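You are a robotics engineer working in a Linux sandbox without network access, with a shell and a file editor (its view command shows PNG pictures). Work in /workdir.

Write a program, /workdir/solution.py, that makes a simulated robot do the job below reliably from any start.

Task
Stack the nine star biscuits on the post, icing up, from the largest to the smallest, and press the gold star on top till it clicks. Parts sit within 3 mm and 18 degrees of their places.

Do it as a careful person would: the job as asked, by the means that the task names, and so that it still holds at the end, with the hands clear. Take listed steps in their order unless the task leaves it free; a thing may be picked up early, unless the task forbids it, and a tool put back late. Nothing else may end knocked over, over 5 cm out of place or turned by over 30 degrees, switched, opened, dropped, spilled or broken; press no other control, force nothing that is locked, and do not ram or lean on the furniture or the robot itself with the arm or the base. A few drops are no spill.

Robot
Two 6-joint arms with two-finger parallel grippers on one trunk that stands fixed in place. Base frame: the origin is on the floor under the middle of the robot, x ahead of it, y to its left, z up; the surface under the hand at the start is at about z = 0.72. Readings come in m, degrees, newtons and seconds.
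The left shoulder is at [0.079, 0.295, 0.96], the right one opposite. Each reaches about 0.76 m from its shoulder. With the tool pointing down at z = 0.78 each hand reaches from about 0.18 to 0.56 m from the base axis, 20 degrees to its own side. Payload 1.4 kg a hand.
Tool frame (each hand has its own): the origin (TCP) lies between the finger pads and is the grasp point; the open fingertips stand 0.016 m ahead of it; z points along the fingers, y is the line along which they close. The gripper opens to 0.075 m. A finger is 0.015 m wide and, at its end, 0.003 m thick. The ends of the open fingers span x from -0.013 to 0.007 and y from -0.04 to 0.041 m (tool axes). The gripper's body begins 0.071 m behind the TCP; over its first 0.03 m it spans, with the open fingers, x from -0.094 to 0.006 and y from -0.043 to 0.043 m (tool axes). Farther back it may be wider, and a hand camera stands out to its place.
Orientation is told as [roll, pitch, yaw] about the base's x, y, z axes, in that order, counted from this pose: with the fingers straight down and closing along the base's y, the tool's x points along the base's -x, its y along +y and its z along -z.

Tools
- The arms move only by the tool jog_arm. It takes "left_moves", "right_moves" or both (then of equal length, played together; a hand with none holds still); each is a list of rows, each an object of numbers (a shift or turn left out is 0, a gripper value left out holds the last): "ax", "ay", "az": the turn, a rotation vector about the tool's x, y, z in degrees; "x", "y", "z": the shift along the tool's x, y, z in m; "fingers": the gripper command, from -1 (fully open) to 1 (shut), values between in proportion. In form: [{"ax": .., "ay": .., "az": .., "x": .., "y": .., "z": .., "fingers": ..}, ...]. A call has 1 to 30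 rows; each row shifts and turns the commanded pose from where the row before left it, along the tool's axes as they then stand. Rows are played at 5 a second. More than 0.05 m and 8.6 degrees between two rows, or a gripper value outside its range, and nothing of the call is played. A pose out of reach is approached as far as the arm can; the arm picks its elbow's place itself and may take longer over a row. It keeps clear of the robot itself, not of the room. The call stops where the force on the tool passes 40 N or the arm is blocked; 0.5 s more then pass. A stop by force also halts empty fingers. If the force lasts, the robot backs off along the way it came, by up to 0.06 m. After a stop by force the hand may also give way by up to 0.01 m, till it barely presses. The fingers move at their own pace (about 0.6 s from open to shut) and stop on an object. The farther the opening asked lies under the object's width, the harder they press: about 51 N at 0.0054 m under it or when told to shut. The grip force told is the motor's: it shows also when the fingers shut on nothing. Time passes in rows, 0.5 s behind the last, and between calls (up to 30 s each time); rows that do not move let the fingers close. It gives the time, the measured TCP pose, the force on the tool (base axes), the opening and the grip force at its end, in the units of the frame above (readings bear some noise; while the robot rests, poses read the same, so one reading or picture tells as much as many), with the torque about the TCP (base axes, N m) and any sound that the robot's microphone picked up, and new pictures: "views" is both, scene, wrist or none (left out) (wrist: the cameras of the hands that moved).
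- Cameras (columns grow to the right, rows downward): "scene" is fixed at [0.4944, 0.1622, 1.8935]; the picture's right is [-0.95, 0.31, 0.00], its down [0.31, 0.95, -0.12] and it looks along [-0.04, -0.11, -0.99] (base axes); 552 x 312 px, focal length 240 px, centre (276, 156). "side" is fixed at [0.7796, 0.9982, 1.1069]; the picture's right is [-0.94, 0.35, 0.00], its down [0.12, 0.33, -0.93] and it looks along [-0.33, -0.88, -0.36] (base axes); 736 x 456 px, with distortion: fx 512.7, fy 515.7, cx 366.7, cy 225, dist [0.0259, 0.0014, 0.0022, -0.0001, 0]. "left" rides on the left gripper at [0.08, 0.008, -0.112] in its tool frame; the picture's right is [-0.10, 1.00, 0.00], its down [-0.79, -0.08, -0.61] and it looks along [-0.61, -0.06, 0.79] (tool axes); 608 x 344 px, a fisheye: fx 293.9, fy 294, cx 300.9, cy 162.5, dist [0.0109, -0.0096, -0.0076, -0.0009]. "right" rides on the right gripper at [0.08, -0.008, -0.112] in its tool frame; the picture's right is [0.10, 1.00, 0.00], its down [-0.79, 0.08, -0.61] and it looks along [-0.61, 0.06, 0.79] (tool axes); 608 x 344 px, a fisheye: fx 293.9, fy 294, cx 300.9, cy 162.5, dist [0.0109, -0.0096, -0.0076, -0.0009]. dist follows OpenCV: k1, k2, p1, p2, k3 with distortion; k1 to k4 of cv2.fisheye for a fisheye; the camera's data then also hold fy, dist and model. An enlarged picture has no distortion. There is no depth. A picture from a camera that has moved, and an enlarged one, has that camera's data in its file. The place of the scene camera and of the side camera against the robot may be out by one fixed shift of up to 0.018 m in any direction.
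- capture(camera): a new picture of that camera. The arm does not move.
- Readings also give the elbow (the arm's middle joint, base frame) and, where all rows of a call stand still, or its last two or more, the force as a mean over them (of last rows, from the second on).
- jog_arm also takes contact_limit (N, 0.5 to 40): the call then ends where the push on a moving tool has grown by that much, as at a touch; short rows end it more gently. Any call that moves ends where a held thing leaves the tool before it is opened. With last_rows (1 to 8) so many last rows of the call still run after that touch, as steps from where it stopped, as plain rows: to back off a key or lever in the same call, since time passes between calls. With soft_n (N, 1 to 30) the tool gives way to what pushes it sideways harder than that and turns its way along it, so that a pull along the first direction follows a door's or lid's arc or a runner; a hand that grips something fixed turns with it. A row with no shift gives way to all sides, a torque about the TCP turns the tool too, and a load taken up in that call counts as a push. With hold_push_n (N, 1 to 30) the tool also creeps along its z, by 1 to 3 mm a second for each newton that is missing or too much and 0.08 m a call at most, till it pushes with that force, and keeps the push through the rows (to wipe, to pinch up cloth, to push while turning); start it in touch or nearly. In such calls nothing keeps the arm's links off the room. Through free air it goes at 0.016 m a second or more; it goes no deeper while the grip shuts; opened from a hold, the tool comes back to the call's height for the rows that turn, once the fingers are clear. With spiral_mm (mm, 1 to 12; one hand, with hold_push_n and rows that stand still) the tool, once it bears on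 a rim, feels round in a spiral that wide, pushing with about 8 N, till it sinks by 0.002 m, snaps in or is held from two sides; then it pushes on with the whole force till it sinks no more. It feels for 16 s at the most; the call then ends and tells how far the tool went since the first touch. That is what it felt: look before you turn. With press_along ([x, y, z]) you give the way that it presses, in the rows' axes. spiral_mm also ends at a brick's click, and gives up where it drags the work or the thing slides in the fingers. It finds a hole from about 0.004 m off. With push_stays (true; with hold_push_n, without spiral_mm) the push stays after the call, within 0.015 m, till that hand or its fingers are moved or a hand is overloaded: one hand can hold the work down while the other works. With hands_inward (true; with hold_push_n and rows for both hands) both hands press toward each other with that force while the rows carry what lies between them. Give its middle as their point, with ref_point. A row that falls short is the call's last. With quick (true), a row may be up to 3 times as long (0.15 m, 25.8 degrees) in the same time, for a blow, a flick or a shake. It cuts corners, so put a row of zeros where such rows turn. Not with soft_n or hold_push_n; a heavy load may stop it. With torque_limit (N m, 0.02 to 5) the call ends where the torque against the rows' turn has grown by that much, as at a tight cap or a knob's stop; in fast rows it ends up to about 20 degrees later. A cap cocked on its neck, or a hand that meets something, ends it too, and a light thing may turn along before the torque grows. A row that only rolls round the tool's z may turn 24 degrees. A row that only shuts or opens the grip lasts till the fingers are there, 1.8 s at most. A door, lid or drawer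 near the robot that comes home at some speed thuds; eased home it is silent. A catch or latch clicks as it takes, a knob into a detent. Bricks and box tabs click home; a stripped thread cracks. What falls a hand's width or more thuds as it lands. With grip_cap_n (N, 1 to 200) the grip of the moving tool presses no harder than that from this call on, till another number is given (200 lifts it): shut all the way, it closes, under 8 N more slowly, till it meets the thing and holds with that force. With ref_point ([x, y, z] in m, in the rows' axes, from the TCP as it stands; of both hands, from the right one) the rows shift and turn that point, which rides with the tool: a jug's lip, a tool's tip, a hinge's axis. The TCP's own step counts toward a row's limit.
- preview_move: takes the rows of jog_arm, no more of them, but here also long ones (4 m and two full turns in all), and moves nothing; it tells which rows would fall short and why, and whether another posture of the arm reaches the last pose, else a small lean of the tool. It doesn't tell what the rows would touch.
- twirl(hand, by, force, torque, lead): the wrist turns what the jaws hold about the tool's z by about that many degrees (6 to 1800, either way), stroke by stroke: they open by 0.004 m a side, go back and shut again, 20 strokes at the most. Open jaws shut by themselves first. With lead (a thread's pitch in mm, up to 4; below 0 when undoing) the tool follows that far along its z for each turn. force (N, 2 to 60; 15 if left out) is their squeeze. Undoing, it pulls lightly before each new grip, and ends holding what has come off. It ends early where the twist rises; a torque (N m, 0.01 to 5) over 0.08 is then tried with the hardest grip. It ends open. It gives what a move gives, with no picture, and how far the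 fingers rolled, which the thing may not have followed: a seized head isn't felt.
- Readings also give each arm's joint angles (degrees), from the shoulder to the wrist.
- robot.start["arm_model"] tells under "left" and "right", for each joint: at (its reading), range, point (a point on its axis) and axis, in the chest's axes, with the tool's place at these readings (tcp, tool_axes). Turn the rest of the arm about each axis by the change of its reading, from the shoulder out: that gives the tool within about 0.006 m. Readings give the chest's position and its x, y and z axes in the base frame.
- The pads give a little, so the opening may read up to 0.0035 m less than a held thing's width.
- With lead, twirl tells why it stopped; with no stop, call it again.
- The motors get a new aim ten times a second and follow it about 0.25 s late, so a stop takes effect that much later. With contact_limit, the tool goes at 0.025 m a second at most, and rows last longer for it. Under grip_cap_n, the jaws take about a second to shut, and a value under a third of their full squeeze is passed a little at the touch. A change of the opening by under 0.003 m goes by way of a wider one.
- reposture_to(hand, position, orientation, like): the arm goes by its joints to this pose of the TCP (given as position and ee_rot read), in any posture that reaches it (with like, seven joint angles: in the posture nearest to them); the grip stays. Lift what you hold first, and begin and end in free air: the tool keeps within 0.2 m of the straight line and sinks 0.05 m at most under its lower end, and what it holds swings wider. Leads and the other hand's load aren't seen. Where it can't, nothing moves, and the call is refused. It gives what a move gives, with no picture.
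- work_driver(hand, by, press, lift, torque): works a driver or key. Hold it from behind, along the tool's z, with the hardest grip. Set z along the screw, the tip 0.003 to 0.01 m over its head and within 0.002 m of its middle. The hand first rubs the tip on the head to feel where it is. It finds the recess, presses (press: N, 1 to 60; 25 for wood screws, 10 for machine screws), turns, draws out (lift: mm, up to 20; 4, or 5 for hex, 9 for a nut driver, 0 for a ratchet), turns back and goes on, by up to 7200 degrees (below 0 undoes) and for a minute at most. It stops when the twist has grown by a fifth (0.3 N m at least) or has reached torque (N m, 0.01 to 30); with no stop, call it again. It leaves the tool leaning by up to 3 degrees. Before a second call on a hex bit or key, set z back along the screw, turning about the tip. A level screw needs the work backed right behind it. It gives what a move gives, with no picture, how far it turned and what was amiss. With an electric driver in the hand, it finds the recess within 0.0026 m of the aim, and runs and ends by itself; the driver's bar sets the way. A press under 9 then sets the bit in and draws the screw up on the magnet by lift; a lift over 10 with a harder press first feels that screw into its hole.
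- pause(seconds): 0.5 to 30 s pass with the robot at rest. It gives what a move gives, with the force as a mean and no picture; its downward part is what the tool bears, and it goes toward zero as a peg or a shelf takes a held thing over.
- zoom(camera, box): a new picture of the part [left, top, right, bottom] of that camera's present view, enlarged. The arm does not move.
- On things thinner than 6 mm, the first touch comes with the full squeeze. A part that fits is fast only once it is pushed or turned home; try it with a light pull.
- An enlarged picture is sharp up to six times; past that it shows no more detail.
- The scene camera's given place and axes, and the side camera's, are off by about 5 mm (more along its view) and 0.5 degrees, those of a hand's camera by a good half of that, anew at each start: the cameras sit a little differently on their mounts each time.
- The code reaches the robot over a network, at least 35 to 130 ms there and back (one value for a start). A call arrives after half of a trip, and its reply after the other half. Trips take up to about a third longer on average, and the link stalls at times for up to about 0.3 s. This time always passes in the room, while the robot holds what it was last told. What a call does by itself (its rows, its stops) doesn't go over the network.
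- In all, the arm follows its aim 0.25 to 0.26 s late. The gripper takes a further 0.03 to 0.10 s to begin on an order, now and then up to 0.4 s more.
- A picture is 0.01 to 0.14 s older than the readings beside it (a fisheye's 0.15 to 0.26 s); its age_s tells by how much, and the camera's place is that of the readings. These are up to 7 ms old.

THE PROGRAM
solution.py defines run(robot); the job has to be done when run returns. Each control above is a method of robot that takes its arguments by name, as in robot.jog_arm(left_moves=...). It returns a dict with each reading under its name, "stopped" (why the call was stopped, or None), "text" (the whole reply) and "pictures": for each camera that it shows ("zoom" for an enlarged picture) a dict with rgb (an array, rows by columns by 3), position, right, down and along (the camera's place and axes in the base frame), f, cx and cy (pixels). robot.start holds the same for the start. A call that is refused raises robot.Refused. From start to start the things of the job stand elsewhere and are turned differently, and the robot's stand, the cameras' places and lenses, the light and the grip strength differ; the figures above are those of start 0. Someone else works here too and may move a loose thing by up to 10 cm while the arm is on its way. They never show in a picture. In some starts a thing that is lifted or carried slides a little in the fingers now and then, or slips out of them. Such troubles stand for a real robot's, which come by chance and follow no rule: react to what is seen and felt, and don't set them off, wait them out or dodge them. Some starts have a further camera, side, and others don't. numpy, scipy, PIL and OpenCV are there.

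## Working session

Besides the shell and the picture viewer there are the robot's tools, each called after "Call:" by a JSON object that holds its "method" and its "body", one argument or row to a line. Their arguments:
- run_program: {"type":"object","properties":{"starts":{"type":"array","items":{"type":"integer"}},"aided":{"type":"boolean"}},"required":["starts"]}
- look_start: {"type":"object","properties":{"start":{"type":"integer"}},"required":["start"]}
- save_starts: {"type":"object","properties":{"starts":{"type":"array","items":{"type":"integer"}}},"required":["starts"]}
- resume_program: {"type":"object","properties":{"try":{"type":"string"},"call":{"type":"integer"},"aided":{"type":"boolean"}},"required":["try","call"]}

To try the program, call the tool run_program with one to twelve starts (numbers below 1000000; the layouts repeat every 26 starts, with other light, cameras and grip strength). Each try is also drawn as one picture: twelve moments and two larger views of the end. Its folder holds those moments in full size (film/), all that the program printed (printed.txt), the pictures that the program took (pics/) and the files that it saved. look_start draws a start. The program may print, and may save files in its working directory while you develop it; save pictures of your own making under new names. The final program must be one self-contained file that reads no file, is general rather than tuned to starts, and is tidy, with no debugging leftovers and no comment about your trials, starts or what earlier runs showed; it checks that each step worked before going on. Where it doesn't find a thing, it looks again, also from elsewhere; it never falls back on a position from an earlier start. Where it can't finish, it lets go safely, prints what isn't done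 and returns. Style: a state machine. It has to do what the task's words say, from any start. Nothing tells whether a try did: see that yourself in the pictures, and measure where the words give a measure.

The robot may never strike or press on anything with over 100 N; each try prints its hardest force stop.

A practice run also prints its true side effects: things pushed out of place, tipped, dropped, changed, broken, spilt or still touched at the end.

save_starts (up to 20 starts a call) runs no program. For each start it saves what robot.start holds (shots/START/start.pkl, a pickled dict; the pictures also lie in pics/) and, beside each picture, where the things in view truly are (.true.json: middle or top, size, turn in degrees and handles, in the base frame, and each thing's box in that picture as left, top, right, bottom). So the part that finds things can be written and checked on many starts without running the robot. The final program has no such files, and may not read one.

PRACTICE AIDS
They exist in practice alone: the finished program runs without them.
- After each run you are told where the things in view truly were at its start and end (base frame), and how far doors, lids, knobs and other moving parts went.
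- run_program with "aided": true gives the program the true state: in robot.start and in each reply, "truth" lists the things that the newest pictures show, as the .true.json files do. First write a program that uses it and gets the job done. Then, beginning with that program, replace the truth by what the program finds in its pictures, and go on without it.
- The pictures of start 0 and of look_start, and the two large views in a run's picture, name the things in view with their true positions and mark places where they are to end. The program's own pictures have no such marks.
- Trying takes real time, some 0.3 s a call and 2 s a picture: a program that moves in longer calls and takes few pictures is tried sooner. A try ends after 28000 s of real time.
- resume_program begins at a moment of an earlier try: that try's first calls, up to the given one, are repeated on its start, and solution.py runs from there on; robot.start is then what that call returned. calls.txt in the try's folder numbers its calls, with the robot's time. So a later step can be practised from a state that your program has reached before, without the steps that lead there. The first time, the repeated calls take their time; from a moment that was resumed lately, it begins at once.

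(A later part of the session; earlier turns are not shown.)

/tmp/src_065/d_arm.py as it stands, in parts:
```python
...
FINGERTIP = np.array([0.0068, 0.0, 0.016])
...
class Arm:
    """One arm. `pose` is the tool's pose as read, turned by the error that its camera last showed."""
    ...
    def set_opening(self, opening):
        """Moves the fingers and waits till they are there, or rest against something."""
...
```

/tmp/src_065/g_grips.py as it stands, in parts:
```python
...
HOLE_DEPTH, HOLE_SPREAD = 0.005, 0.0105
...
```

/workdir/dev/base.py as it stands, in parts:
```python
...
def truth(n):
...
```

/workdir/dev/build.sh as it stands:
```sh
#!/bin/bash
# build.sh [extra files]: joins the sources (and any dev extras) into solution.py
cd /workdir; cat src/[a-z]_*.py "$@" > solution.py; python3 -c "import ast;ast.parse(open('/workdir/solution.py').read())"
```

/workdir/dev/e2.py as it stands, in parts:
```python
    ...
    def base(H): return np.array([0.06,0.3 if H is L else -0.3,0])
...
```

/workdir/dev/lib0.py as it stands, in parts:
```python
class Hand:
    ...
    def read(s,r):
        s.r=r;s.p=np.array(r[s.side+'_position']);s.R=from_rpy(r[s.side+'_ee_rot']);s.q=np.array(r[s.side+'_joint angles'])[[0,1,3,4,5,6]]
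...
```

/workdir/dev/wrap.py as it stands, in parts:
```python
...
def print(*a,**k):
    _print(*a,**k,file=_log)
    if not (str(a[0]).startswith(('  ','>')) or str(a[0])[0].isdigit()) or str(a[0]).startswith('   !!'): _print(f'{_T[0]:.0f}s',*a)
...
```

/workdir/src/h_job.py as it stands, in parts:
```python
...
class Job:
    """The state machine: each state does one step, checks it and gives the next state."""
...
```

```bash
cd /workdir/runs/065_start138/pics && ls *zoom.png | tail -32 | tr '\n' ' '; python ../../../dev/mont.py /tmp/m.png 4 0.62 $(ls *zoom.png | tail -22 | head -12); sed -n 1,60p /workdir/src/b_parts.py; python - <<'E'
exec(open('/workdir/dev/base.py').read())
B,S,F,sh=truth(8)
print(B[5]);print(sh)
E
```

```text
088_zoom.png 091_zoom.png 103_zoom.png 105_zoom.png 108_zoom.png 114_zoom.png 118_zoom.png 122_zoom.png 132_zoom.png 135_zoom.png 141_zoom.png 147_zoom.png 152_zoom.png 155_zoom.png 158_zoom.png 169_zoom.png 171_zoom.png 174_zoom.png 179_zoom.png 183_zoom.png 186_zoom.png 196_zoom.png 202_zoom.png 203_zoom.png 204_zoom.png 205_zoom.png 206_zoom.png 207_zoom.png 209_zoom.png 211_zoom.png 214_zoom.png 223_zoom.png 
# ---------------------------------------------------------------- the parts

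TABLE = 0.72
RIM = 0.009
COUNT = 9
THICK = 0.012
ICING_HOLE = 0.0084


def tip_radius(rank):
    """From a biscuit's middle to its tips; rank 0 is the largest."""
    return 0.0579 - 0.00414 * rank


def icing_star(rank):
    """The icing's corners. A biscuit's frame lies in the middle of the icing with x toward a tip."""
    tips, notches = ring(0.05735 - 0.004155 * rank, 0.0, 6), ring(0.03075 - 0.002164 * rank, 0.0, 6, 30)
    return np.stack([tips, notches], axis=1).reshape(-1, 3)


def icing_edges(rank):
    """The straight edges of the icing, clear of the pearls."""
    tips, notches = icing_star(rank)[::2], icing_star(rank)[1::2]
    hole = ring(ICING_HOLE / np.cos(np.pi / 6), 0.0, 6, hole_turn(rank))
    clear = 0.15 + 0.035 * rank
    sides = [(tips[i], notches[i], clear, 0.92) for i in range(6)]
    sides += [(notches[i - 1], tips[i], 0.08, 1 - clear) for i in range(6)]
    sides += [(hole[i], hole[i - 1], 0.12, 0.88) for i in range(6)]
    return [(start + low * (end - start), start + high * (end - start)) for start, end, low, high in sides]


def hole_turn(rank):
    """The hole's corners point at tips and at notches by turns."""
    return 30.0 * (rank % 2)


def biscuit_shape(rank):
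    """A biscuit's six points, each a convex piece."""
    radius = tip_radius(rank)
    notch = (0.56 * radius + 0.001) * heading(30)
    point = np.array([(0, 0), notch[:2], (radius - 0.0005, 0.0013), (radius - 0.0005, -0.0013), notch[:2] * (1, -1)])
    piece = np.vstack([np.c_[point, np.full(5, z)] for z in (0.0, -THICK)])
    return [Pose.flat((0, 0, 0), 60 * i)(piece) for i in range(6)]


# The stand's frame lies on the table with x toward a corner of the post.
BASE_RADIUS, BASE_TOP, POST_RADIUS, POST_SHOULDER, POST_TOP = 0.056, 0.0165, 0.0069, 0.1232, 0.14
BASE_SHAPE = [lathe([(BASE_RADIUS, 0.002), (BASE_RADIUS, 0.0124), (0.0546, 0.0156), (0.0514, 0.017)], 64)]


def post_shape(foot):
    """The part of the post above a height: shaft with taper, and pin."""
    return [lathe([(POST_RADIUS, min(foot, POST_SHOULDER)), (POST_RADIUS, POST_SHOULDER), (0.0032, 0.13)], 6),
            lathe([(0.0032, 0.13), (0.0032, 0.138), (0.002, POST_TOP)], 16)]


def stack_top(count):
    """The height over the table of the stack with so many biscuits on it."""
    return BASE_TOP + count * THICK
{'name': 'iced star biscuit', 'centre': [0.368, 0.48, 0.731], 'size': [0.066, 0.074, 0.012], 'yaw': 49.0, 'tilt': 0, 'foot_top_z': [0.725, 0.737], 'box': [482, 53, 525, 103]}
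[{'name': 'baking sheet', 'centre': [0.493, 0.451, 0.724], 'size': [0.38, 0.22, 0.009], 'yaw': -71.0, 'tilt': 0, 'foot_top_z': [0.72, 0.729], 'box': [354, 28, 562, 204]}]
```

View /tmp/m.png

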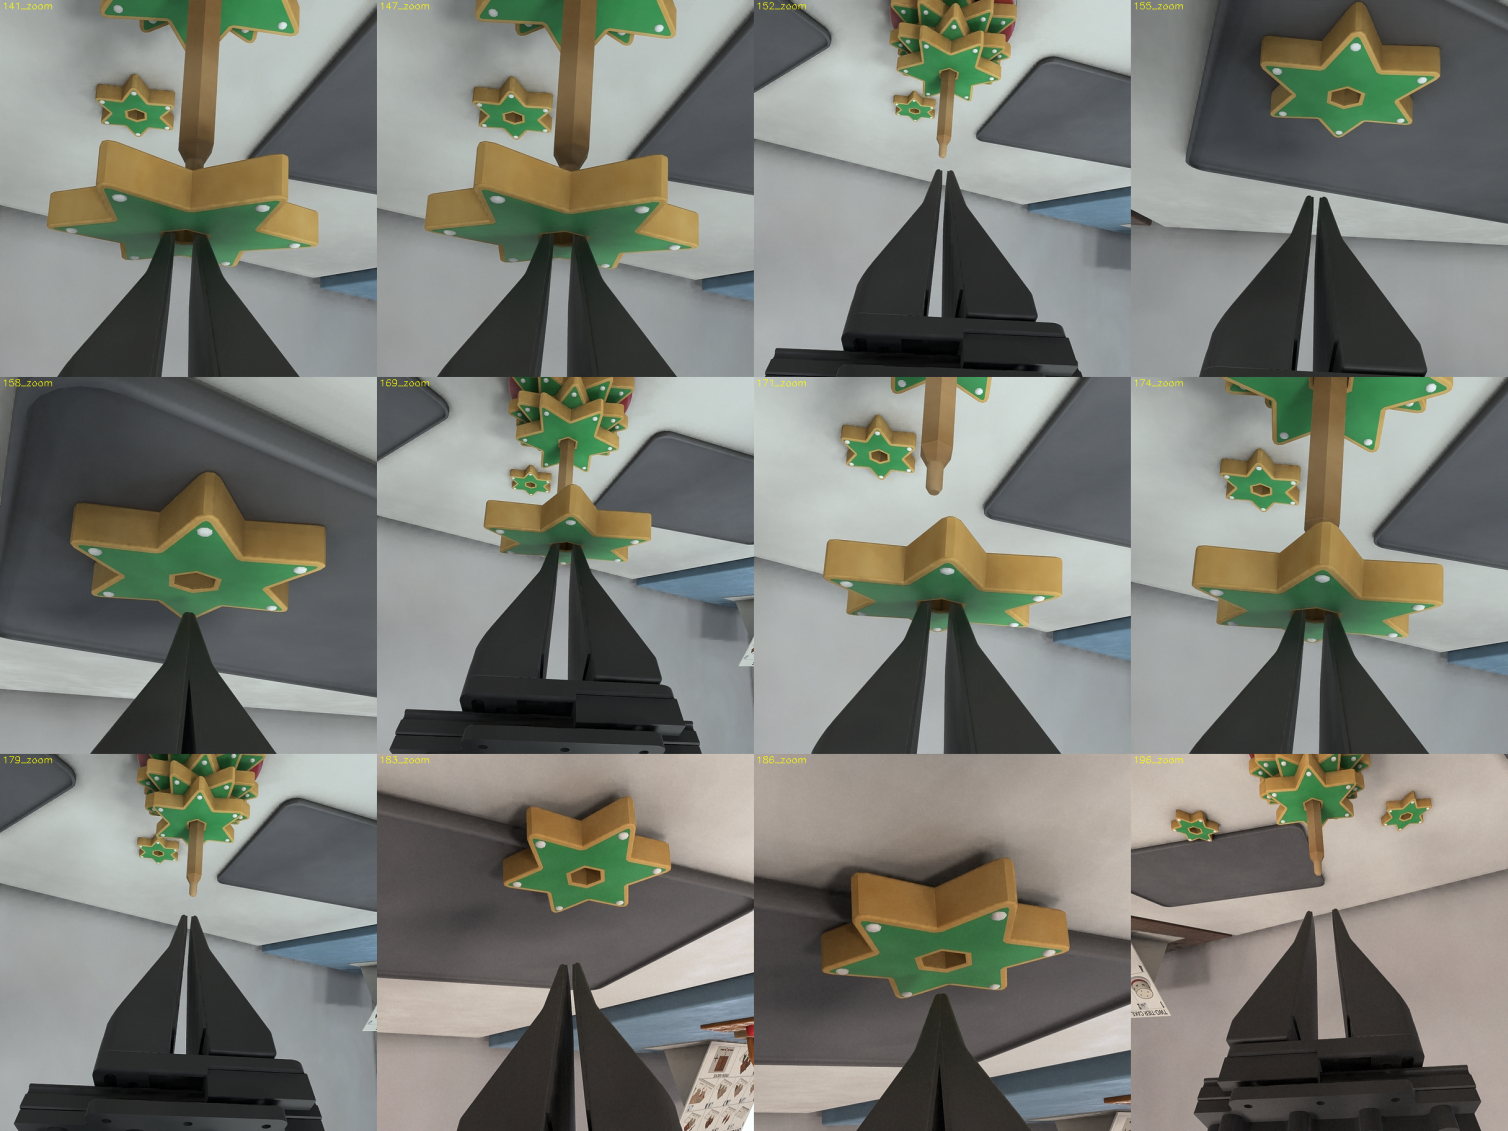

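```bash
cd /workdir && grep -l "grip_cap_n" dev/*.py runs/*/solution.py | head; grep -h "grip_cap_n" dev/*.py | cut -c1-200 | head; cat dev/x9.py; dev/build.sh
```

```text
dev/e10.py
dev/e3.py
dev/e4.py
dev/e5.py
dev/e6.py
dev/e7.py
dev/e8.py
runs/007_start1/solution.py
runs/008_start1/solution.py
runs/009_start1/solution.py
        wide={'tips':w+0.012,'notch':1.12*tip_radius(k)+0.024,'hole':0}[kind];wide=min(wide,0.075);a.set_opening(wide,grip_cap_n=200)
        elif kind=='notch': a.play([{"fingers":1},{},{}],grip_cap_n=hold);ok=log()
                a.play([{"fingers":1},{},{}],grip_cap_n=cap)
        a.set_opening(wide,grip_cap_n=200)
    a.set_opening(0,grip_cap_n=30);st(a,'closed');a.play([{},{}]);st(a,'closed')
    a.set_opening(min(0.075,(grip_width(k) if kind=='tips' else 1.15*tip_radius(k))+0.014),grip_cap_n=200)
        a.play([{"fingers":1},{},{}],grip_cap_n=cap)
    a.slide(Pose(a.pose.p*[1,1,0]+UP*0.9,a.pose.rot),0.15);a.set_opening(0.075,grip_cap_n=200)
            a.play([{"fingers":1},{},{},{}],grip_cap_n=6)
            if (lean,depth)!=(leans[-1],depths[-1]): a.set_opening(min(0.075,op+0.012),grip_cap_n=200)
VARS={'fast':(0.0064,0.0105),'steps':(0.0032,0.0064,0.0105),'steps7':(0.0032,0.0072,0.0105)}
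def run(robot):
    rng=np.random.default_rng(int(robot.start['left_position'][0]*1e4))
    J=Job(Counted(robot));J.prepare();J.survey();J.inspect()
    out=open('stress.txt','w',buffering=1);tot={v:[0,0] for v in VARS};n=0
    allb=list(J.table.biscuits)
    for rank in (8,7,6,5):
        J.table.biscuits=list(allb);J.table.count=rank;J.tries=0
        try:
            J.part=min(allb,key=lambda p:abs(p.rank-rank));J.table.next_part=lambda:J.part
            s=J.choose()
            while s==J.approach: s=s()
            if s!=J.pick or J.way.lean>44: continue
            arm,way=J.arm,J.way;fr=spin(-UP*way.azimuth);home=J.part.pose.p.copy()
            arm.set_opening(0.0)
            for cyc in range(45):
                if n>=60: break
                n+=1
                arm.slide(before(in_hole(J.part.pose, way), way, 0.0, 0.016), 0.1)
                J.see_biscuit(0.01)
                if length(J.part.pose.p-home)>0.02: break
                g=in_hole(J.part.pose, way)
                off=np.array([rng.uniform(-3,0.5),rng.uniform(-1,1),rng.uniform(-2.5,0)])/1000
                arm.heard=''
                arm.slide(g.shifted(fr.T@np.array([0.002,0,0.001])),0.03)
                arm.reach(g.shifted(fr.T@off),0.03,0.0012,1)
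                pre=arm.heard
                v=list(VARS)[rng.choice(3,p=(0.3,0.4,0.3))]
                at=fr@(arm.pose(FINGERTIP)-g(FINGERTIP))*1000;tr=[]
                for o in VARS[v]:
                    c=CALLS[0];p0=arm.pose.p;arm.set_opening(o);tr.append(f'{arm.opening*1000:.1f}/{CALLS[0]-c}/{(arm.pose.p[2]-p0[2])*1000:.1f}'+'!'*('crash' in arm.heard))
                broke='crash' in arm.heard
                _print(v,rank,way.lean,*np.round(at,1),*tr,int(broke),int(bool(pre)),file=out)
                tot[v][0]+=1;tot[v][1]+=broke
                arm.set_opening(0.0)
                if broke: break
            arm.slide(arm.pose.shifted(UP*0.03))
        except Trouble as e:
            print('   trouble',e);J.back_off()
    print('result',tot)
```

Call:
{"method": "run_program", "body": {
  "starts": [132],
  "aided": false
}}

```text
start 132: the program ran to its end; ended at 534 s after 385 calls; force stops 0; side effects: none; picture: runs/066_start132/film.png
truly, at the start (base frame, m): iced star biscuit middle [0.673, -0.073, 0.726], turned -47.0 degrees; iced star biscuit middle [0.545, 0.36, 0.73], turned -32.0 degrees; iced star biscuit middle [0.548, 0.108, 0.73], turned 163.0 degrees; iced star biscuit middle [0.767, -0.49, 0.726], turned -10.0 degrees; iced star biscuit middle [0.289, -0.311, 0.726], turned -123.0 degrees; iced star biscuit middle [0.319, 0.024, 0.726], turned -96.0 degrees; iced star biscuit middle [0.591, 0.225, 0.73], turned 102.0 degrees; iced star biscuit middle [0.518, -0.222, 0.73], turned -109.0 degrees; iced star biscuit middle [0.399, 0.158, 0.726], turned 34.0 degrees; gold star finial middle [0.535, -0.448, 0.747], turned -31.0 degrees; baking sheet middle [0.594, -0.357, 0.724], turned -83.0 degrees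; baking sheet middle [0.582, 0.241, 0.724], turned -91.0 degrees; biscuit tree stand middle [0.52, -0.07, 0.79], turned -90.0 degrees
truly, at the end (base frame, m): iced star biscuit middle [0.52, -0.07, 0.742], turned -30.0 degrees; iced star biscuit middle [0.52, -0.07, 0.754], turned -90.0 degrees; iced star biscuit middle [0.52, -0.07, 0.766], turned 150.0 degrees; iced star biscuit middle [0.52, -0.07, 0.778], turned 24.0 degrees; iced star biscuit middle [0.52, -0.07, 0.79], turned -31.0 degrees; iced star biscuit middle [0.52, -0.07, 0.802], turned -150.0 degrees; iced star biscuit middle [0.52, -0.07, 0.814], turned 90.0 degrees; iced star biscuit middle [0.52, -0.07, 0.826], turned -90.0 degrees; iced star biscuit middle [0.52, -0.07, 0.838], turned 30.0 degrees; gold star finial middle [0.52, -0.07, 0.871], turned 26.0 degrees
pick: biscuit 5 is not where it was seen
The nine biscuits are stacked and the gold star has clicked.
```

```bash
cd /workdir && cat > dev/x10.py <<'E'


_reach_x=Arm.reach;_job=[None];_done=set()
_init=Job.__init__
def _i2(self,robot): _init(self,robot);_job[0]=self
Job.__init__=_i2
def _r3(self,goal,speed,within,tries,point=FINGERTIP):
    r=_reach_x(self,goal,speed,within,tries,point);J=_job[0]
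    if speed==0.025 and within==0.0012 and J.table.count in (0,3,6,8) and J.table.count not in _done:
        _done.add(J.table.count);print('injected loss at the pin',J.table.count+1)
        self.set_opening(0.002);self.set_opening(HOLE_SPREAD)
    return r
Arm.reach=_r3
E
dev/build.sh dev/wrap.py dev/x10.py; uptime
```

```text
 04:26:53 up 20:58,  0 users,  load average: 0.17, 0.10, 0.17
```

Call:
{"method": "run_program", "body": {
  "starts": [131,134],
  "aided": false
}}

```text
start 131: the program ran to its end; ended at 518 s after 380 calls; force stops 0; side effects: none; picture: runs/067_start131/film.png
truly, at the start (base frame, m): iced star biscuit middle [0.557, -0.151, 0.73], turned -72.0 degrees; iced star biscuit middle [0.325, 0.44, 0.73], turned -9.0 degrees; iced star biscuit middle [0.482, 0.269, 0.73], turned -49.0 degrees; iced star biscuit middle [0.561, -0.319, 0.73], turned 8.0 degrees; iced star biscuit middle [0.239, -0.338, 0.726], turned 147.0 degrees; iced star biscuit middle [0.359, 0.312, 0.73], turned -45.0 degrees; iced star biscuit middle [0.446, 0.391, 0.73], turned -42.0 degrees; iced star biscuit middle [0.456, -0.241, 0.73], turned -69.0 degrees; iced star biscuit middle [0.567, -0.015, 0.726], turned 95.0 degrees; gold star finial middle [0.723, -0.191, 0.743], turned -172.0 degrees; biscuit tree stand middle [0.47, 0.03, 0.79], turned -90.0 degrees; baking sheet middle [0.406, 0.344, 0.724], turned -68.0 degrees; baking sheet middle [0.518, -0.265, 0.724], turned -91.0 degrees; cake pillar middle [0.445, -0.895, 0.794], turned -90.0 degrees
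truly, at the end (base frame, m): iced star biscuit middle [0.47, 0.03, 0.742], turned -31.0 degrees; iced star biscuit middle [0.47, 0.03, 0.754], turned -93.0 degrees; iced star biscuit middle [0.47, 0.03, 0.766], turned -90.0 degrees; iced star biscuit middle [0.47, 0.03, 0.778], turned 30.0 degrees; iced star biscuit middle [0.47, 0.03, 0.79], turned -153.0 degrees; iced star biscuit middle [0.47, 0.03, 0.802], turned -90.0 degrees; iced star biscuit middle [0.47, 0.03, 0.814], turned -87.0 degrees; iced star biscuit middle [0.47, 0.03, 0.826], turned -30.0 degrees; iced star biscuit middle [0.47, 0.03, 0.838], turned 89.0 degrees; gold star finial middle [0.47, 0.03, 0.871], turned -144.0 degrees; baking sheet middle [0.406, 0.344, 0.724], turned -68.0 degrees
62s injected loss at the pin 1
64s    !! thud None
65s thread: the hole did not go over the pin
119s    !! thud None
194s injected loss at the pin 4
197s thread: the hole did not go over the pin
331s injected loss at the pin 7
334s thread: the hole did not go over the pin
424s injected loss at the pin 9
426s thread: the hole did not go over the pin
505s    !! snap None
511s The nine biscuits are stacked and the gold star has clicked.
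518s end 517.8 380

start 134: the program ran to its end; ended at 528 s after 355 calls; force stops 0; side effects: none; picture: runs/067_start134/film.png
truly, at the start (base frame, m): iced star biscuit middle [0.594, -0.105, 0.73], turned -67.0 degrees; iced star biscuit middle [0.532, 0.511, 0.73], turned -38.0 degrees; iced star biscuit middle [0.534, 0.254, 0.73], turned 121.0 degrees; iced star biscuit middle [0.615, -0.256, 0.73], turned -39.0 degrees; iced star biscuit middle [0.52, -0.354, 0.73], turned -35.0 degrees; iced star biscuit middle [0.5, 0.383, 0.73], turned -74.0 degrees; iced star biscuit middle [0.653, 0.104, 0.726], turned -135.0 degrees; iced star biscuit middle [0.274, -0.059, 0.726], turned 90.0 degrees; iced star biscuit middle [0.318, 0.14, 0.726], turned -94.0 degrees; gold star finial middle [0.669, -0.365, 0.747], turned -8.0 degrees; biscuit tree stand middle [0.47, 0.08, 0.79], turned -90.0 degrees; baking sheet middle [0.556, 0.388, 0.724], turned -97.0 degrees
truly, at the end (base frame, m): iced star biscuit middle [0.47, 0.08, 0.742], turned -31.0 degrees; iced star biscuit middle [0.47, 0.08, 0.754], turned -92.0 degrees; iced star biscuit middle [0.47, 0.08, 0.766], turned 90.0 degrees; iced star biscuit middle [0.47, 0.08, 0.778], turned -30.0 degrees; iced star biscuit middle [0.47, 0.08, 0.79], turned 28.0 degrees; iced star biscuit middle [0.47, 0.08, 0.802], turned -90.0 degrees; iced star biscuit middle [0.47, 0.08, 0.814], turned -150.0 degrees; iced star biscuit middle [0.47, 0.08, 0.826], turned 151.0 degrees; iced star biscuit middle [0.47, 0.08, 0.838], turned -29.0 degrees; gold star finial middle [0.47, 0.08, 0.871], turned 40.0 degrees
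60s injected loss at the pin 1
61s    !! thud None
62s thread: the hole did not go over the pin
118s    !! thud None
194s injected loss at the pin 4
196s thread: the hole did not go over the pin
333s injected loss at the pin 7
335s thread: the hole did not go over the pin
403s approach: biscuit 9 is not where it was seen
454s injected loss at the pin 9
456s thread: the hole did not go over the pin
514s    !! snap None
521s The nine biscuits are stacked and the gold star has clicked.
528s end 528.0 355
```

```bash
cd /workdir && dev/build.sh
```

```text
(no output)
```

```bash
cd /workdir && diff runs/065_start131/solution.py solution.py; grep -nE "open\(|pickle|development|truth|imwrite" solution.py; tail -4 solution.py; md5sum solution.py; cp solution.py /tmp/final_068.py
```

```text
1199c1199
<         self.released = False   # it was let go on the post and has yet to be seen there
---
>         self.placed = False     # it may have gone on the post and has yet to be seen there
1291c1291
<         """Looks at the stand from near by, and counts whether a biscuit that was let go lies on it."""
---
>         """Looks at the stand from near by, and counts whether a biscuit that was brought there lies on it."""
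1297c1297
<         counts = [table.count] + [table.count + 1] * (self.released and not self.at_star)
---
>         counts = [table.count] + [table.count + 1] * (self.placed and not self.at_star)
1308c1308
<         return self.verify if self.released and self.at_star and table.star() is None else self.choose
---
>         return self.verify if self.placed and self.at_star and table.star() is None else self.choose
1399c1399
<         self.origin, self.released = (way, grip), False
---
>         self.origin, self.placed = (way, grip), False
1449c1449
<         arm, table = self.arm, self.table
---
>         arm, table, self.placed = self.arm, self.table, True
1468d1467
<         self.released = True
1487c1486
<         table.shunned, self.released, self.tries, self.pulls, self.losses = [], False, 0, 0, 0
---
>         table.shunned, self.placed, self.tries, self.pulls, self.losses = [], False, 0, 0, 0
1518c1517
<         self.held, self.origin, self.released = between_pads(self.part.pose, hand), (way, hand), False
---
>         self.held, self.origin, self.placed = between_pads(self.part.pose, hand), (way, hand), False
1553c1552
<         self.released = True
---
>         self.placed = True


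def run(robot):
    Job(robot).run()
4709638245975f88bb4020c46b96b618  solution.py
```

Call:
{"method": "run_program", "body": {
  "starts": [143,144,145,146,147,148,149,150,151,152,153,154],
  "aided": false
}}

```text
start 143: the program ran to its end; ended at 446 s after 327 calls; force stops 0; side effects: none; picture: runs/068_start143/film.png
truly, at the start (base frame, m): iced star biscuit middle [0.498, -0.084, 0.73], turned -77.0 degrees; iced star biscuit middle [0.567, 0.491, 0.73], turned -33.0 degrees; iced star biscuit middle [0.588, 0.258, 0.73], turned 85.0 degrees; iced star biscuit middle [0.549, -0.229, 0.73], turned -39.0 degrees; iced star biscuit middle [0.416, -0.446, 0.726], turned 76.0 degrees; iced star biscuit middle [0.384, 0.219, 0.726], turned 176.0 degrees; iced star biscuit middle [0.657, 0.397, 0.73], turned -66.0 degrees; iced star biscuit middle [0.427, -0.211, 0.73], turned 70.0 degrees; iced star biscuit middle [0.62, 0.089, 0.726], turned -173.0 degrees; gold star finial middle [0.73, -0.307, 0.743], turned -41.0 degrees; biscuit tree stand middle [0.47, 0.08, 0.79], turned -90.0 degrees; cake pillar middle [0.445, -0.845, 0.794], turned -90.0 degrees; baking sheet middle [0.498, -0.196, 0.724], turned -86.0 degrees; cake pillar middle [0.445, -0.895, 0.794], turned -90.0 degrees
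truly, at the end (base frame, m): iced star biscuit middle [0.47, 0.08, 0.742], turned -89.0 degrees; iced star biscuit middle [0.47, 0.08, 0.754], turned -89.0 degrees; iced star biscuit middle [0.47, 0.08, 0.766], turned 29.0 degrees; iced star biscuit middle [0.47, 0.08, 0.778], turned -30.0 degrees; iced star biscuit middle [0.47, 0.08, 0.79], turned 149.0 degrees; iced star biscuit middle [0.47, 0.08, 0.802], turned 151.0 degrees; iced star biscuit middle [0.47, 0.08, 0.814], turned -90.0 degrees; iced star biscuit middle [0.47, 0.08, 0.826], turned 89.0 degrees; iced star biscuit middle [0.47, 0.08, 0.838], turned -150.0 degrees; gold star finial middle [0.47, 0.08, 0.871], turned 43.0 degrees
pick_star: the fingers did not get to the gold star
The nine biscuits are stacked and the gold star has clicked.

start 144: the program ran to its end; ended at 358 s after 408 calls; force stops 0; side effects: none; picture: runs/068_start144/film.png
truly, at the start (base frame, m): iced star biscuit middle [0.695, 0.019, 0.726], turned -79.0 degrees; iced star biscuit middle [0.481, 0.474, 0.73], turned -31.0 degrees; iced star biscuit middle [0.563, 0.257, 0.73], turned -71.0 degrees; iced star biscuit middle [0.534, -0.235, 0.73], turned 104.0 degrees; iced star biscuit middle [0.536, -0.362, 0.73], turned -30.0 degrees; iced star biscuit middle [0.346, 0.113, 0.726], turned 155.0 degrees; iced star biscuit middle [0.768, 0.367, 0.726], turned -1.0 degrees; iced star biscuit middle [0.294, -0.115, 0.726], turned 68.0 degrees; iced star biscuit middle [0.439, 0.322, 0.73], turned -137.0 degrees; gold star finial middle [0.583, -0.051, 0.747], turned -151.0 degrees; baking sheet middle [0.57, -0.227, 0.724], turned -82.0 degrees; cake pillar middle [0.445, -0.845,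 0.794], turned -90.0 degrees; baking sheet middle [0.52, 0.355, 0.724], turned -90.0 degrees
truly, at the end (base frame, m): iced star biscuit middle [0.695, 0.019, 0.726], turned -79.0 degrees; iced star biscuit middle [0.481, 0.474, 0.73], turned -31.0 degrees; iced star biscuit middle [0.563, 0.257, 0.73], turned -71.0 degrees; iced star biscuit middle [0.534, -0.235, 0.73], turned 104.0 degrees; iced star biscuit middle [0.536, -0.362, 0.73], turned -30.0 degrees; iced star biscuit middle [0.346, 0.113, 0.726], turned 155.0 degrees; iced star biscuit middle [0.768, 0.367, 0.726], turned -1.0 degrees; iced star biscuit middle [0.294, -0.115, 0.726], turned 68.0 degrees; iced star biscuit middle [0.439, 0.322, 0.73], turned -137.0 degrees; gold star finial middle [0.583, -0.051, 0.747], turned -151.0 degrees
inspect: the stand is not where it was seen
inspect: the stand is not where it was seen
inspect: the stand is not where it was seen
inspect: the stand is not where it was seen
inspect: the stand is not where it was seen
inspect: the stand is not where it was seen
inspect: the stand is not where it was seen
inspect: the stand is not where it was seen
inspect: the stand is not where it was seen
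inspect: the stand is not where it was seen
inspect: the stand is not where it was seen
inspect: the stand is not where it was seen
inspect: the stand is not where it was seen
inspect: the stand is not where it was seen
inspect: the stand is not where it was seen
inspect: the stand is not where it was seen
inspect: the stand is not where it was seen
inspect: the stand is not where it was seen
inspect: the stand is not where it was seen
inspect: the stand is not where it was seen
inspect: the stand is not where it was seen
inspect: the stand is not where it was seen
Not done: 0 of 9 biscuits are stacked, and the gold star was not seen clicked on the post.

start 145: the program ran to its end; ended at 497 s after 347 calls; force stops 0; side effects: none; picture: runs/068_start145/film.png
truly, at the start (base frame, m): iced star biscuit middle [0.505, -0.237, 0.73], turned -88.0 degrees; iced star biscuit middle [0.349, 0.388, 0.73], turned -9.0 degrees; iced star biscuit middle [0.45, 0.169, 0.73], turned 19.0 degrees; iced star biscuit middle [0.48, -0.399, 0.73], turned 168.0 degrees; iced star biscuit middle [0.346, -0.443, 0.73], turned -56.0 degrees; iced star biscuit middle [0.61, -0.039, 0.726], turned 88.0 degrees; iced star biscuit middle [0.47, 0.338, 0.73], turned -42.0 degrees; iced star biscuit middle [0.381, -0.334, 0.73], turned -75.0 degrees; iced star biscuit middle [0.768, 0.206, 0.726], turned -8.0 degrees; gold star finial middle [0.661, -0.53, 0.743], turned 18.0 degrees; biscuit tree stand middle [0.47, -0.02, 0.79], turned -90.0 degrees; baking sheet middle [0.429, 0.292, 0.724], turned -68.0 degrees; baking sheet middle [0.435, -0.335, 0.724], turned -108.0 degrees
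truly, at the end (base frame, m): iced star biscuit middle [0.47, -0.02, 0.742], turned -91.0 degrees; iced star biscuit middle [0.47, -0.02, 0.754], turned -92.0 degrees; iced star biscuit middle [0.47, -0.02, 0.766], turned -90.0 degrees; iced star biscuit middle [0.47, -0.02, 0.778], turned -150.0 degrees; iced star biscuit middle [0.47, -0.02, 0.79], turned 33.0 degrees; iced star biscuit middle [0.47, -0.02, 0.802], turned 93.0 degrees; iced star biscuit middle [0.47, -0.02, 0.814], turned -90.0 degrees; iced star biscuit middle [0.47, -0.02, 0.826], turned -31.0 degrees; iced star biscuit middle [0.47, -0.02, 0.838], turned -30.0 degrees; gold star finial middle [0.47, -0.02, 0.871], turned 32.0 degrees
pick: biscuit 3 is not where it was seen
The nine biscuits are stacked and the gold star has clicked.

start 146: the program ran to its end; ended at 469 s after 327 calls; force stops 0; side effects: none; picture: runs/068_start146/film.png
truly, at the start (base frame, m): iced star biscuit middle [0.481, -0.173, 0.73], turned -144.0 degrees; iced star biscuit middle [0.531, 0.419, 0.73], turned -39.0 degrees; iced star biscuit middle [0.655, -0.004, 0.726], turned -114.0 degrees; iced star biscuit middle [0.568, -0.332, 0.73], turned -43.0 degrees; iced star biscuit middle [0.468, -0.425, 0.73], turned -38.0 degrees; iced star biscuit middle [0.336, 0.174, 0.726], turned 160.0 degrees; iced star biscuit middle [0.592, 0.259, 0.73], turned -16.0 degrees; iced star biscuit middle [0.273, -0.347, 0.726], turned 150.0 degrees; iced star biscuit middle [0.514, 0.273, 0.73], turned 101.0 degrees; gold star finial middle [0.744, -0.233, 0.743], turned -105.0 degrees; biscuit tree stand middle [0.47, -0.02, 0.79], turned -90.0 degrees; baking sheet middle [0.553,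 0.296, 0.724], turned -98.0 degrees; baking sheet middle [0.52, -0.295, 0.724], turned -90.0 degrees
truly, at the end (base frame, m): iced star biscuit middle [0.47, -0.02, 0.742], turned -150.0 degrees; iced star biscuit middle [0.47, -0.02, 0.754], turned -93.0 degrees; iced star biscuit middle [0.47, -0.02, 0.766], turned -90.0 degrees; iced star biscuit middle [0.47, -0.02, 0.778], turned -31.0 degrees; iced star biscuit middle [0.47, -0.02, 0.79], turned 30.0 degrees; iced star biscuit middle [0.47, -0.02, 0.802], turned 153.0 degrees; iced star biscuit middle [0.47, -0.02, 0.814], turned -34.0 degrees; iced star biscuit middle [0.47, -0.02, 0.826], turned -90.0 degrees; iced star biscuit middle [0.47, -0.02, 0.838], turned 31.0 degrees; gold star finial middle [0.47, -0.02, 0.871], turned -126.0 degrees
thread: the post is not under the biscuit
The nine biscuits are stacked and the gold star has clicked.

start 147: the program ran to its end; ended at 400 s after 302 calls; force stops 0; side effects: none; picture: runs/068_start147/film.png
truly, at the start (base frame, m): iced star biscuit middle [0.581, -0.072, 0.73], turned -72.0 degrees; iced star biscuit middle [0.53, 0.48, 0.73], turned -29.0 degrees; iced star biscuit middle [0.57, 0.225, 0.73], turned -161.0 degrees; iced star biscuit middle [0.589, -0.225, 0.73], turned -44.0 degrees; iced star biscuit middle [0.486, -0.315, 0.73], turned -39.0 degrees; iced star biscuit middle [0.517, 0.348, 0.73], turned -65.0 degrees; iced star biscuit middle [0.626, 0.391, 0.73], turned -62.0 degrees; iced star biscuit middle [0.355, 0.017, 0.726], turned 148.0 degrees; iced star biscuit middle [0.325, 0.138, 0.726], turned 114.0 degrees; gold star finial middle [0.524, -0.448, 0.743], turned -178.0 degrees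; biscuit tree stand middle [0.47, 0.08, 0.79], turned -90.0 degrees; baking sheet middle [0.571, 0.362, 0.724], turned -89.0 degrees; baking sheet middle [0.542, -0.186, 0.724], turned -92.0 degrees
truly, at the end (base frame, m): iced star biscuit middle [0.47, 0.08, 0.742], turned -91.0 degrees; iced star biscuit middle [0.47, 0.08, 0.754], turned -90.0 degrees; iced star biscuit middle [0.47, 0.08, 0.766], turned 148.0 degrees; iced star biscuit middle [0.47, 0.08, 0.778], turned -30.0 degrees; iced star biscuit middle [0.47, 0.08, 0.79], turned -26.0 degrees; iced star biscuit middle [0.47, 0.08, 0.802], turned -90.0 degrees; iced star biscuit middle [0.47, 0.08, 0.814], turned -93.0 degrees; iced star biscuit middle [0.47, 0.08, 0.826], turned 152.0 degrees; iced star biscuit middle [0.47, 0.08, 0.838], turned 149.0 degrees; gold star finial middle [0.47, 0.08, 0.871], turned -136.0 degrees
The nine biscuits are stacked and the gold star has clicked.

start 148: the program ran to its end; ended at 427 s after 291 calls; force stops 0; side effects: none; picture: runs/068_start148/film.png
truly, at the start (base frame, m): iced star biscuit middle [0.665, -0.163, 0.73], turned -78.0 degrees; iced star biscuit middle [0.499, 0.43, 0.73], turned -30.0 degrees; iced star biscuit middle [0.57, 0.201, 0.73], turned 92.0 degrees; iced star biscuit middle [0.583, -0.34, 0.73], turned 91.0 degrees; iced star biscuit middle [0.54, -0.498, 0.726], turned 67.0 degrees; iced star biscuit middle [0.261, 0.263, 0.726], turned 37.0 degrees; iced star biscuit middle [0.593, 0.34, 0.73], turned -63.0 degrees; iced star biscuit middle [0.584, -0.017, 0.726], turned -57.0 degrees; iced star biscuit middle [0.48, 0.214, 0.73], turned 75.0 degrees; gold star finial middle [0.308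, -0.124, 0.743], turned 170.0 degrees; biscuit tree stand middle [0.47, 0.03, 0.79], turned -90.0 degrees; baking sheet middle [0.539, 0.311, 0.724], turned -89.0 degrees; cake pillar middle [0.445, -0.895, 0.794], turned -90.0 degrees; baking sheet middle [0.614, -0.272, 0.724], turned -98.0 degrees
truly, at the end (base frame, m): iced star biscuit middle [0.47, 0.03, 0.742], turned -92.0 degrees; iced star biscuit middle [0.47, 0.03, 0.754], turned -90.0 degrees; iced star biscuit middle [0.47, 0.03, 0.766], turned 90.0 degrees; iced star biscuit middle [0.47, 0.03, 0.778], turned 150.0 degrees; iced star biscuit middle [0.47, 0.03, 0.79], turned 151.0 degrees; iced star biscuit middle [0.47, 0.03, 0.802], turned -30.0 degrees; iced star biscuit middle [0.47, 0.03, 0.814], turned -94.0 degrees; iced star biscuit middle [0.47, 0.03, 0.826], turned -90.0 degrees; iced star biscuit middle [0.47, 0.03, 0.838], turned 30.0 degrees; gold star finial middle [0.47, 0.03, 0.871], turned -34.0 degrees
The nine biscuits are stacked and the gold star has clicked.

start 149: the program ran to its end; ended at 516 s after 373 calls; force stops 0; side effects: none; picture: runs/068_start149/film.png
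truly, at the start (base frame, m): iced star biscuit middle [0.59, -0.097, 0.73], turned -79.0 degrees; iced star biscuit middle [0.481, 0.474, 0.73], turned -31.0 degrees; iced star biscuit middle [0.563, 0.257, 0.73], turned -71.0 degrees; iced star biscuit middle [0.58, -0.25, 0.73], turned -51.0 degrees; iced star biscuit middle [0.468, -0.327, 0.73], turned -46.0 degrees; iced star biscuit middle [0.237, 0.291, 0.726], turned -44.0 degrees; iced star biscuit middle [0.782, 0.309, 0.726], turned -120.0 degrees; iced star biscuit middle [0.481, -0.211, 0.73], turned 164.0 degrees; iced star biscuit middle [0.477, 0.366, 0.73], turned -178.0 degrees; gold star finial middle [0.282, -0.218, 0.743], turned -54.0 degrees; biscuit tree stand middle [0.47, 0.08, 0.79], turned -90.0 degrees; baking sheet middle [0.52, 0.355, 0.724], turned -90.0 degrees; baking sheet middle [0.538, -0.206, 0.724], turned -98.0 degrees; cake pillar middle [0.445, -0.845, 0.794], turned -90.0 degrees
truly, at the end (base frame, m): iced star biscuit middle [0.47, 0.08, 0.742], turned -89.0 degrees; iced star biscuit middle [0.47, 0.08, 0.754], turned -27.0 degrees; iced star biscuit middle [0.47, 0.08, 0.766], turned -90.0 degrees; iced star biscuit middle [0.47, 0.08, 0.778], turned -31.0 degrees; iced star biscuit middle [0.47, 0.08, 0.79], turned -30.0 degrees; iced star biscuit middle [0.47, 0.08, 0.802], turned -155.0 degrees; iced star biscuit middle [0.47, 0.08, 0.814], turned -149.0 degrees; iced star biscuit middle [0.47, 0.08, 0.826], turned -151.0 degrees; iced star biscuit middle [0.47, 0.08, 0.838], turned 150.0 degrees; gold star finial middle [0.47, 0.08, 0.871], turned -29.0 degrees
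pick: biscuit 2 is not where it was seen
The nine biscuits are stacked and the gold star has clicked.

start 150: the program ran to its end; ended at 446 s after 322 calls; force stops 0; side effects: none; picture: runs/068_start150/film.png
truly, at the start (base frame, m): iced star biscuit middle [0.47, -0.073, 0.73], turned -71.0 degrees; iced star biscuit middle [0.534, 0.481, 0.73], turned -35.0 degrees; iced star biscuit middle [0.6, 0.258, 0.73], turned -75.0 degrees; iced star biscuit middle [0.479, -0.225, 0.73], turned -44.0 degrees; iced star biscuit middle [0.378, -0.317, 0.73], turned -39.0 degrees; iced star biscuit middle [0.509, 0.352, 0.73], turned -71.0 degrees; iced star biscuit middle [0.621, 0.383, 0.73], turned -68.0 degrees; iced star biscuit middle [0.417, -0.484, 0.726], turned 110.0 degrees; iced star biscuit middle [0.345, 0.19, 0.726], turned -47.0 degrees; gold star finial middle [0.625, -0.379, 0.743], turned 21.0 degrees; baking sheet middle [0.432, -0.188, 0.724], turned -91.0 degrees; cake pillar middle [0.445, -0.845, 0.794], turned -90.0 degrees; baking sheet middle [0.564, 0.359, 0.724], turned -94.0 degrees; cake pillar middle [0.445, -0.895, 0.794], turned -90.0 degrees
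truly, at the end (base frame, m): iced star biscuit middle [0.47, 0.08, 0.742], turned -91.0 degrees; iced star biscuit middle [0.47, 0.08, 0.754], turned -90.0 degrees; iced star biscuit middle [0.47, 0.08, 0.766], turned -90.0 degrees; iced star biscuit middle [0.47, 0.08, 0.778], turned -31.0 degrees; iced star biscuit middle [0.47, 0.08, 0.79], turned -30.0 degrees; iced star biscuit middle [0.47, 0.08, 0.802], turned -93.0 degrees; iced star biscuit middle [0.47, 0.08, 0.814], turned -90.0 degrees; iced star biscuit middle [0.47, 0.08, 0.826], turned 151.0 degrees; iced star biscuit middle [0.47, 0.08, 0.838], turned -90.0 degrees; gold star finial middle [0.47, 0.08, 0.871], turned 42.0 degrees
The nine biscuits are stacked and the gold star has clicked.

start 151: the program ran to its end; ended at 473 s after 357 calls; force stops 0; side effects: none; picture: runs/068_start151/film.png
truly, at the start (base frame, m): iced star biscuit middle [0.471, -0.188, 0.73], turned -50.0 degrees; iced star biscuit middle [0.519, 0.418, 0.73], turned -149.0 degrees; iced star biscuit middle [0.629, 0.198, 0.73], turned -66.0 degrees; iced star biscuit middle [0.535, -0.326, 0.73], turned -22.0 degrees; iced star biscuit middle [0.474, -0.448, 0.73], turned -18.0 degrees; iced star biscuit middle [0.524, 0.276, 0.73], turned -62.0 degrees; iced star biscuit middle [0.306, 0.025, 0.726], turned 179.0 degrees; iced star biscuit middle [0.353, -0.196, 0.73], turned -174.0 degrees; iced star biscuit middle [0.649, 0.003, 0.726], turned 175.0 degrees; gold star finial middle [0.449, -0.33, 0.747], turned -17.0 degrees; baking sheet middle [0.477, -0.308, 0.724], turned -70.0 degrees; biscuit tree stand middle [0.52, -0.02, 0.79], turned -90.0 degrees; baking sheet middle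 [0.578, 0.292, 0.724], turned -85.0 degrees
truly, at the end (base frame, m): iced star biscuit middle [0.52, -0.02, 0.742], turned -30.0 degrees; iced star biscuit middle [0.52, -0.02, 0.754], turned 150.0 degrees; iced star biscuit middle [0.52, -0.02, 0.766], turned -89.0 degrees; iced star biscuit middle [0.52, -0.02, 0.778], turned 91.0 degrees; iced star biscuit middle [0.52, -0.02, 0.79], turned 32.0 degrees; iced star biscuit middle [0.52, -0.02, 0.802], turned -90.0 degrees; iced star biscuit middle [0.52, -0.02, 0.814], turned -150.0 degrees; iced star biscuit middle [0.52, -0.02, 0.826], turned -151.0 degrees; iced star biscuit middle [0.52, -0.02, 0.838], turned 149.0 degrees; gold star finial middle [0.52, -0.02, 0.871], turned 31.0 degrees
pick: biscuit 4 is not where it was seen
The nine biscuits are stacked and the gold star has clicked.

start 152: the program ran to its end; ended at 454 s after 322 calls; force stops 0; side effects: none; picture: runs/068_start152/film.png
truly, at the start (base frame, m): iced star biscuit middle [0.641, 0.034, 0.726], turned 141.0 degrees; iced star biscuit middle [0.439, 0.513, 0.73], turned -24.0 degrees; iced star biscuit middle [0.545, 0.306, 0.73], turned -65.0 degrees; iced star biscuit middle [0.588, -0.184, 0.73], turned 84.0 degrees; iced star biscuit middle [0.494, -0.362, 0.73], turned -37.0 degrees; iced star biscuit middle [0.438, 0.381, 0.73], turned -60.0 degrees; iced star biscuit middle [0.543, 0.433, 0.73], turned -57.0 degrees; iced star biscuit middle [0.356, -0.069, 0.726], turned 1.0 degrees; iced star biscuit middle [0.671, 0.2, 0.726], turned -22.0 degrees; gold star finial middle [0.317, -0.236, 0.743], turned -132.0 degrees; biscuit tree stand middle [0.47, 0.08, 0.79], turned -90.0 degrees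; baking sheet middle [0.544, -0.231, 0.724], turned -89.0 degrees; baking sheet middle [0.491, 0.399, 0.724], turned -84.0 degrees
truly, at the end (base frame, m): iced star biscuit middle [0.47, 0.08, 0.742], turned 150.0 degrees; iced star biscuit middle [0.47, 0.08, 0.754], turned -90.0 degrees; iced star biscuit middle [0.47, 0.08, 0.766], turned -90.0 degrees; iced star biscuit middle [0.47, 0.08, 0.778], turned 90.0 degrees; iced star biscuit middle [0.47, 0.08, 0.79], turned 28.0 degrees; iced star biscuit middle [0.47, 0.08, 0.802], turned -89.0 degrees; iced star biscuit middle [0.47, 0.08, 0.814], turned -90.0 degrees; iced star biscuit middle [0.47, 0.08, 0.826], turned 28.0 degrees; iced star biscuit middle [0.47, 0.08, 0.838], turned -30.0 degrees; gold star finial middle [0.47, 0.08, 0.871], turned -138.0 degrees
The nine biscuits are stacked and the gold star has clicked.

start 153: the program ran to its end; ended at 443 s after 314 calls; force stops 0; side effects: none; picture: runs/068_start153/film.png
truly, at the start (base frame, m): iced star biscuit middle [0.467, -0.084, 0.73], turned 153.0 degrees; iced star biscuit middle [0.434, 0.526, 0.73], turned -27.0 degrees; iced star biscuit middle [0.529, 0.314, 0.73], turned -68.0 degrees; iced star biscuit middle [0.568, -0.232, 0.73], turned -43.0 degrees; iced star biscuit middle [0.468, -0.325, 0.73], turned -38.0 degrees; iced star biscuit middle [0.623, 0.135, 0.726], turned 130.0 degrees; iced star biscuit middle [0.534, 0.44, 0.73], turned -60.0 degrees; iced star biscuit middle [0.288, -0.191, 0.726], turned 64.0 degrees; iced star biscuit middle [0.668, 0.245, 0.726], turned -90.0 degrees; gold star finial middle [0.681, -0.275, 0.743], turned 128.0 degrees; biscuit tree stand middle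 [0.47, 0.08, 0.79], turned -90.0 degrees; baking sheet middle [0.48, 0.409, 0.724], turned -87.0 degrees; baking sheet middle [0.52, -0.195, 0.724], turned -90.0 degrees
truly, at the end (base frame, m): iced star biscuit middle [0.47, 0.08, 0.742], turned 151.0 degrees; iced star biscuit middle [0.47, 0.08, 0.754], turned -92.0 degrees; iced star biscuit middle [0.47, 0.08, 0.766], turned -90.0 degrees; iced star biscuit middle [0.47, 0.08, 0.778], turned -29.0 degrees; iced star biscuit middle [0.47, 0.08, 0.79], turned -30.0 degrees; iced star biscuit middle [0.47, 0.08, 0.802], turned 151.0 degrees; iced star biscuit middle [0.47, 0.08, 0.814], turned -91.0 degrees; iced star biscuit middle [0.47, 0.08, 0.826], turned 91.0 degrees; iced star biscuit middle [0.47, 0.08, 0.838], turned -90.0 degrees; gold star finial middle [0.47, 0.08, 0.871], turned -137.0 degrees
pick: biscuit 6 is not where it was seen
The nine biscuits are stacked and the gold star has clicked.

start 154: the program ran to its end; ended at 436 s after 318 calls; force stops 0; side effects: none; picture: runs/068_start154/film.png
truly, at the start (base frame, m): iced star biscuit middle [0.497, -0.088, 0.73], turned 89.0 degrees; iced star biscuit middle [0.481, 0.474, 0.73], turned -31.0 degrees; iced star biscuit middle [0.563, 0.257, 0.73], turned -71.0 degrees; iced star biscuit middle [0.416, -0.29, 0.73], turned 174.0 degrees; iced star biscuit middle [0.295, -0.333, 0.726], turned -42.0 degrees; iced star biscuit middle [0.346, 0.245, 0.726], turned 75.0 degrees; iced star biscuit middle [0.596, 0.379, 0.73], turned -90.0 degrees; iced star biscuit middle [0.383, -0.193, 0.73], turned -67.0 degrees; iced star biscuit middle [0.596, 0.106, 0.726], turned -43.0 degrees; gold star finial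 middle [0.605, -0.438, 0.743], turned -39.0 degrees; biscuit tree stand middle [0.47, 0.08, 0.79], turned -90.0 degrees; baking sheet middle [0.52, 0.355, 0.724], turned -90.0 degrees; baking sheet middle [0.446, -0.214, 0.724], turned -89.0 degrees; cake pillar middle [0.445, -0.845, 0.794], turned -90.0 degrees; cake pillar middle [0.445, -0.895, 0.794], turned -90.0 degrees
truly, at the end (base frame, m): iced star biscuit middle [0.47, 0.08, 0.742], turned 90.0 degrees; iced star biscuit middle [0.47, 0.08, 0.754], turned -90.0 degrees; iced star biscuit middle [0.47, 0.08, 0.766], turned -90.0 degrees; iced star biscuit middle [0.47, 0.08, 0.778], turned -150.0 degrees; iced star biscuit middle [0.47, 0.08, 0.79], turned -92.0 degrees; iced star biscuit middle [0.47, 0.08, 0.802], turned 30.0 degrees; iced star biscuit middle [0.47, 0.08, 0.814], turned -150.0 degrees; iced star biscuit middle [0.47, 0.08, 0.826], turned -30.0 degrees; iced star biscuit middle [0.47, 0.08, 0.838], turned -29.0 degrees; gold star finial middle [0.47, 0.08, 0.871], turned 44.0 degrees
The nine biscuits are stacked and the gold star has clicked.
```

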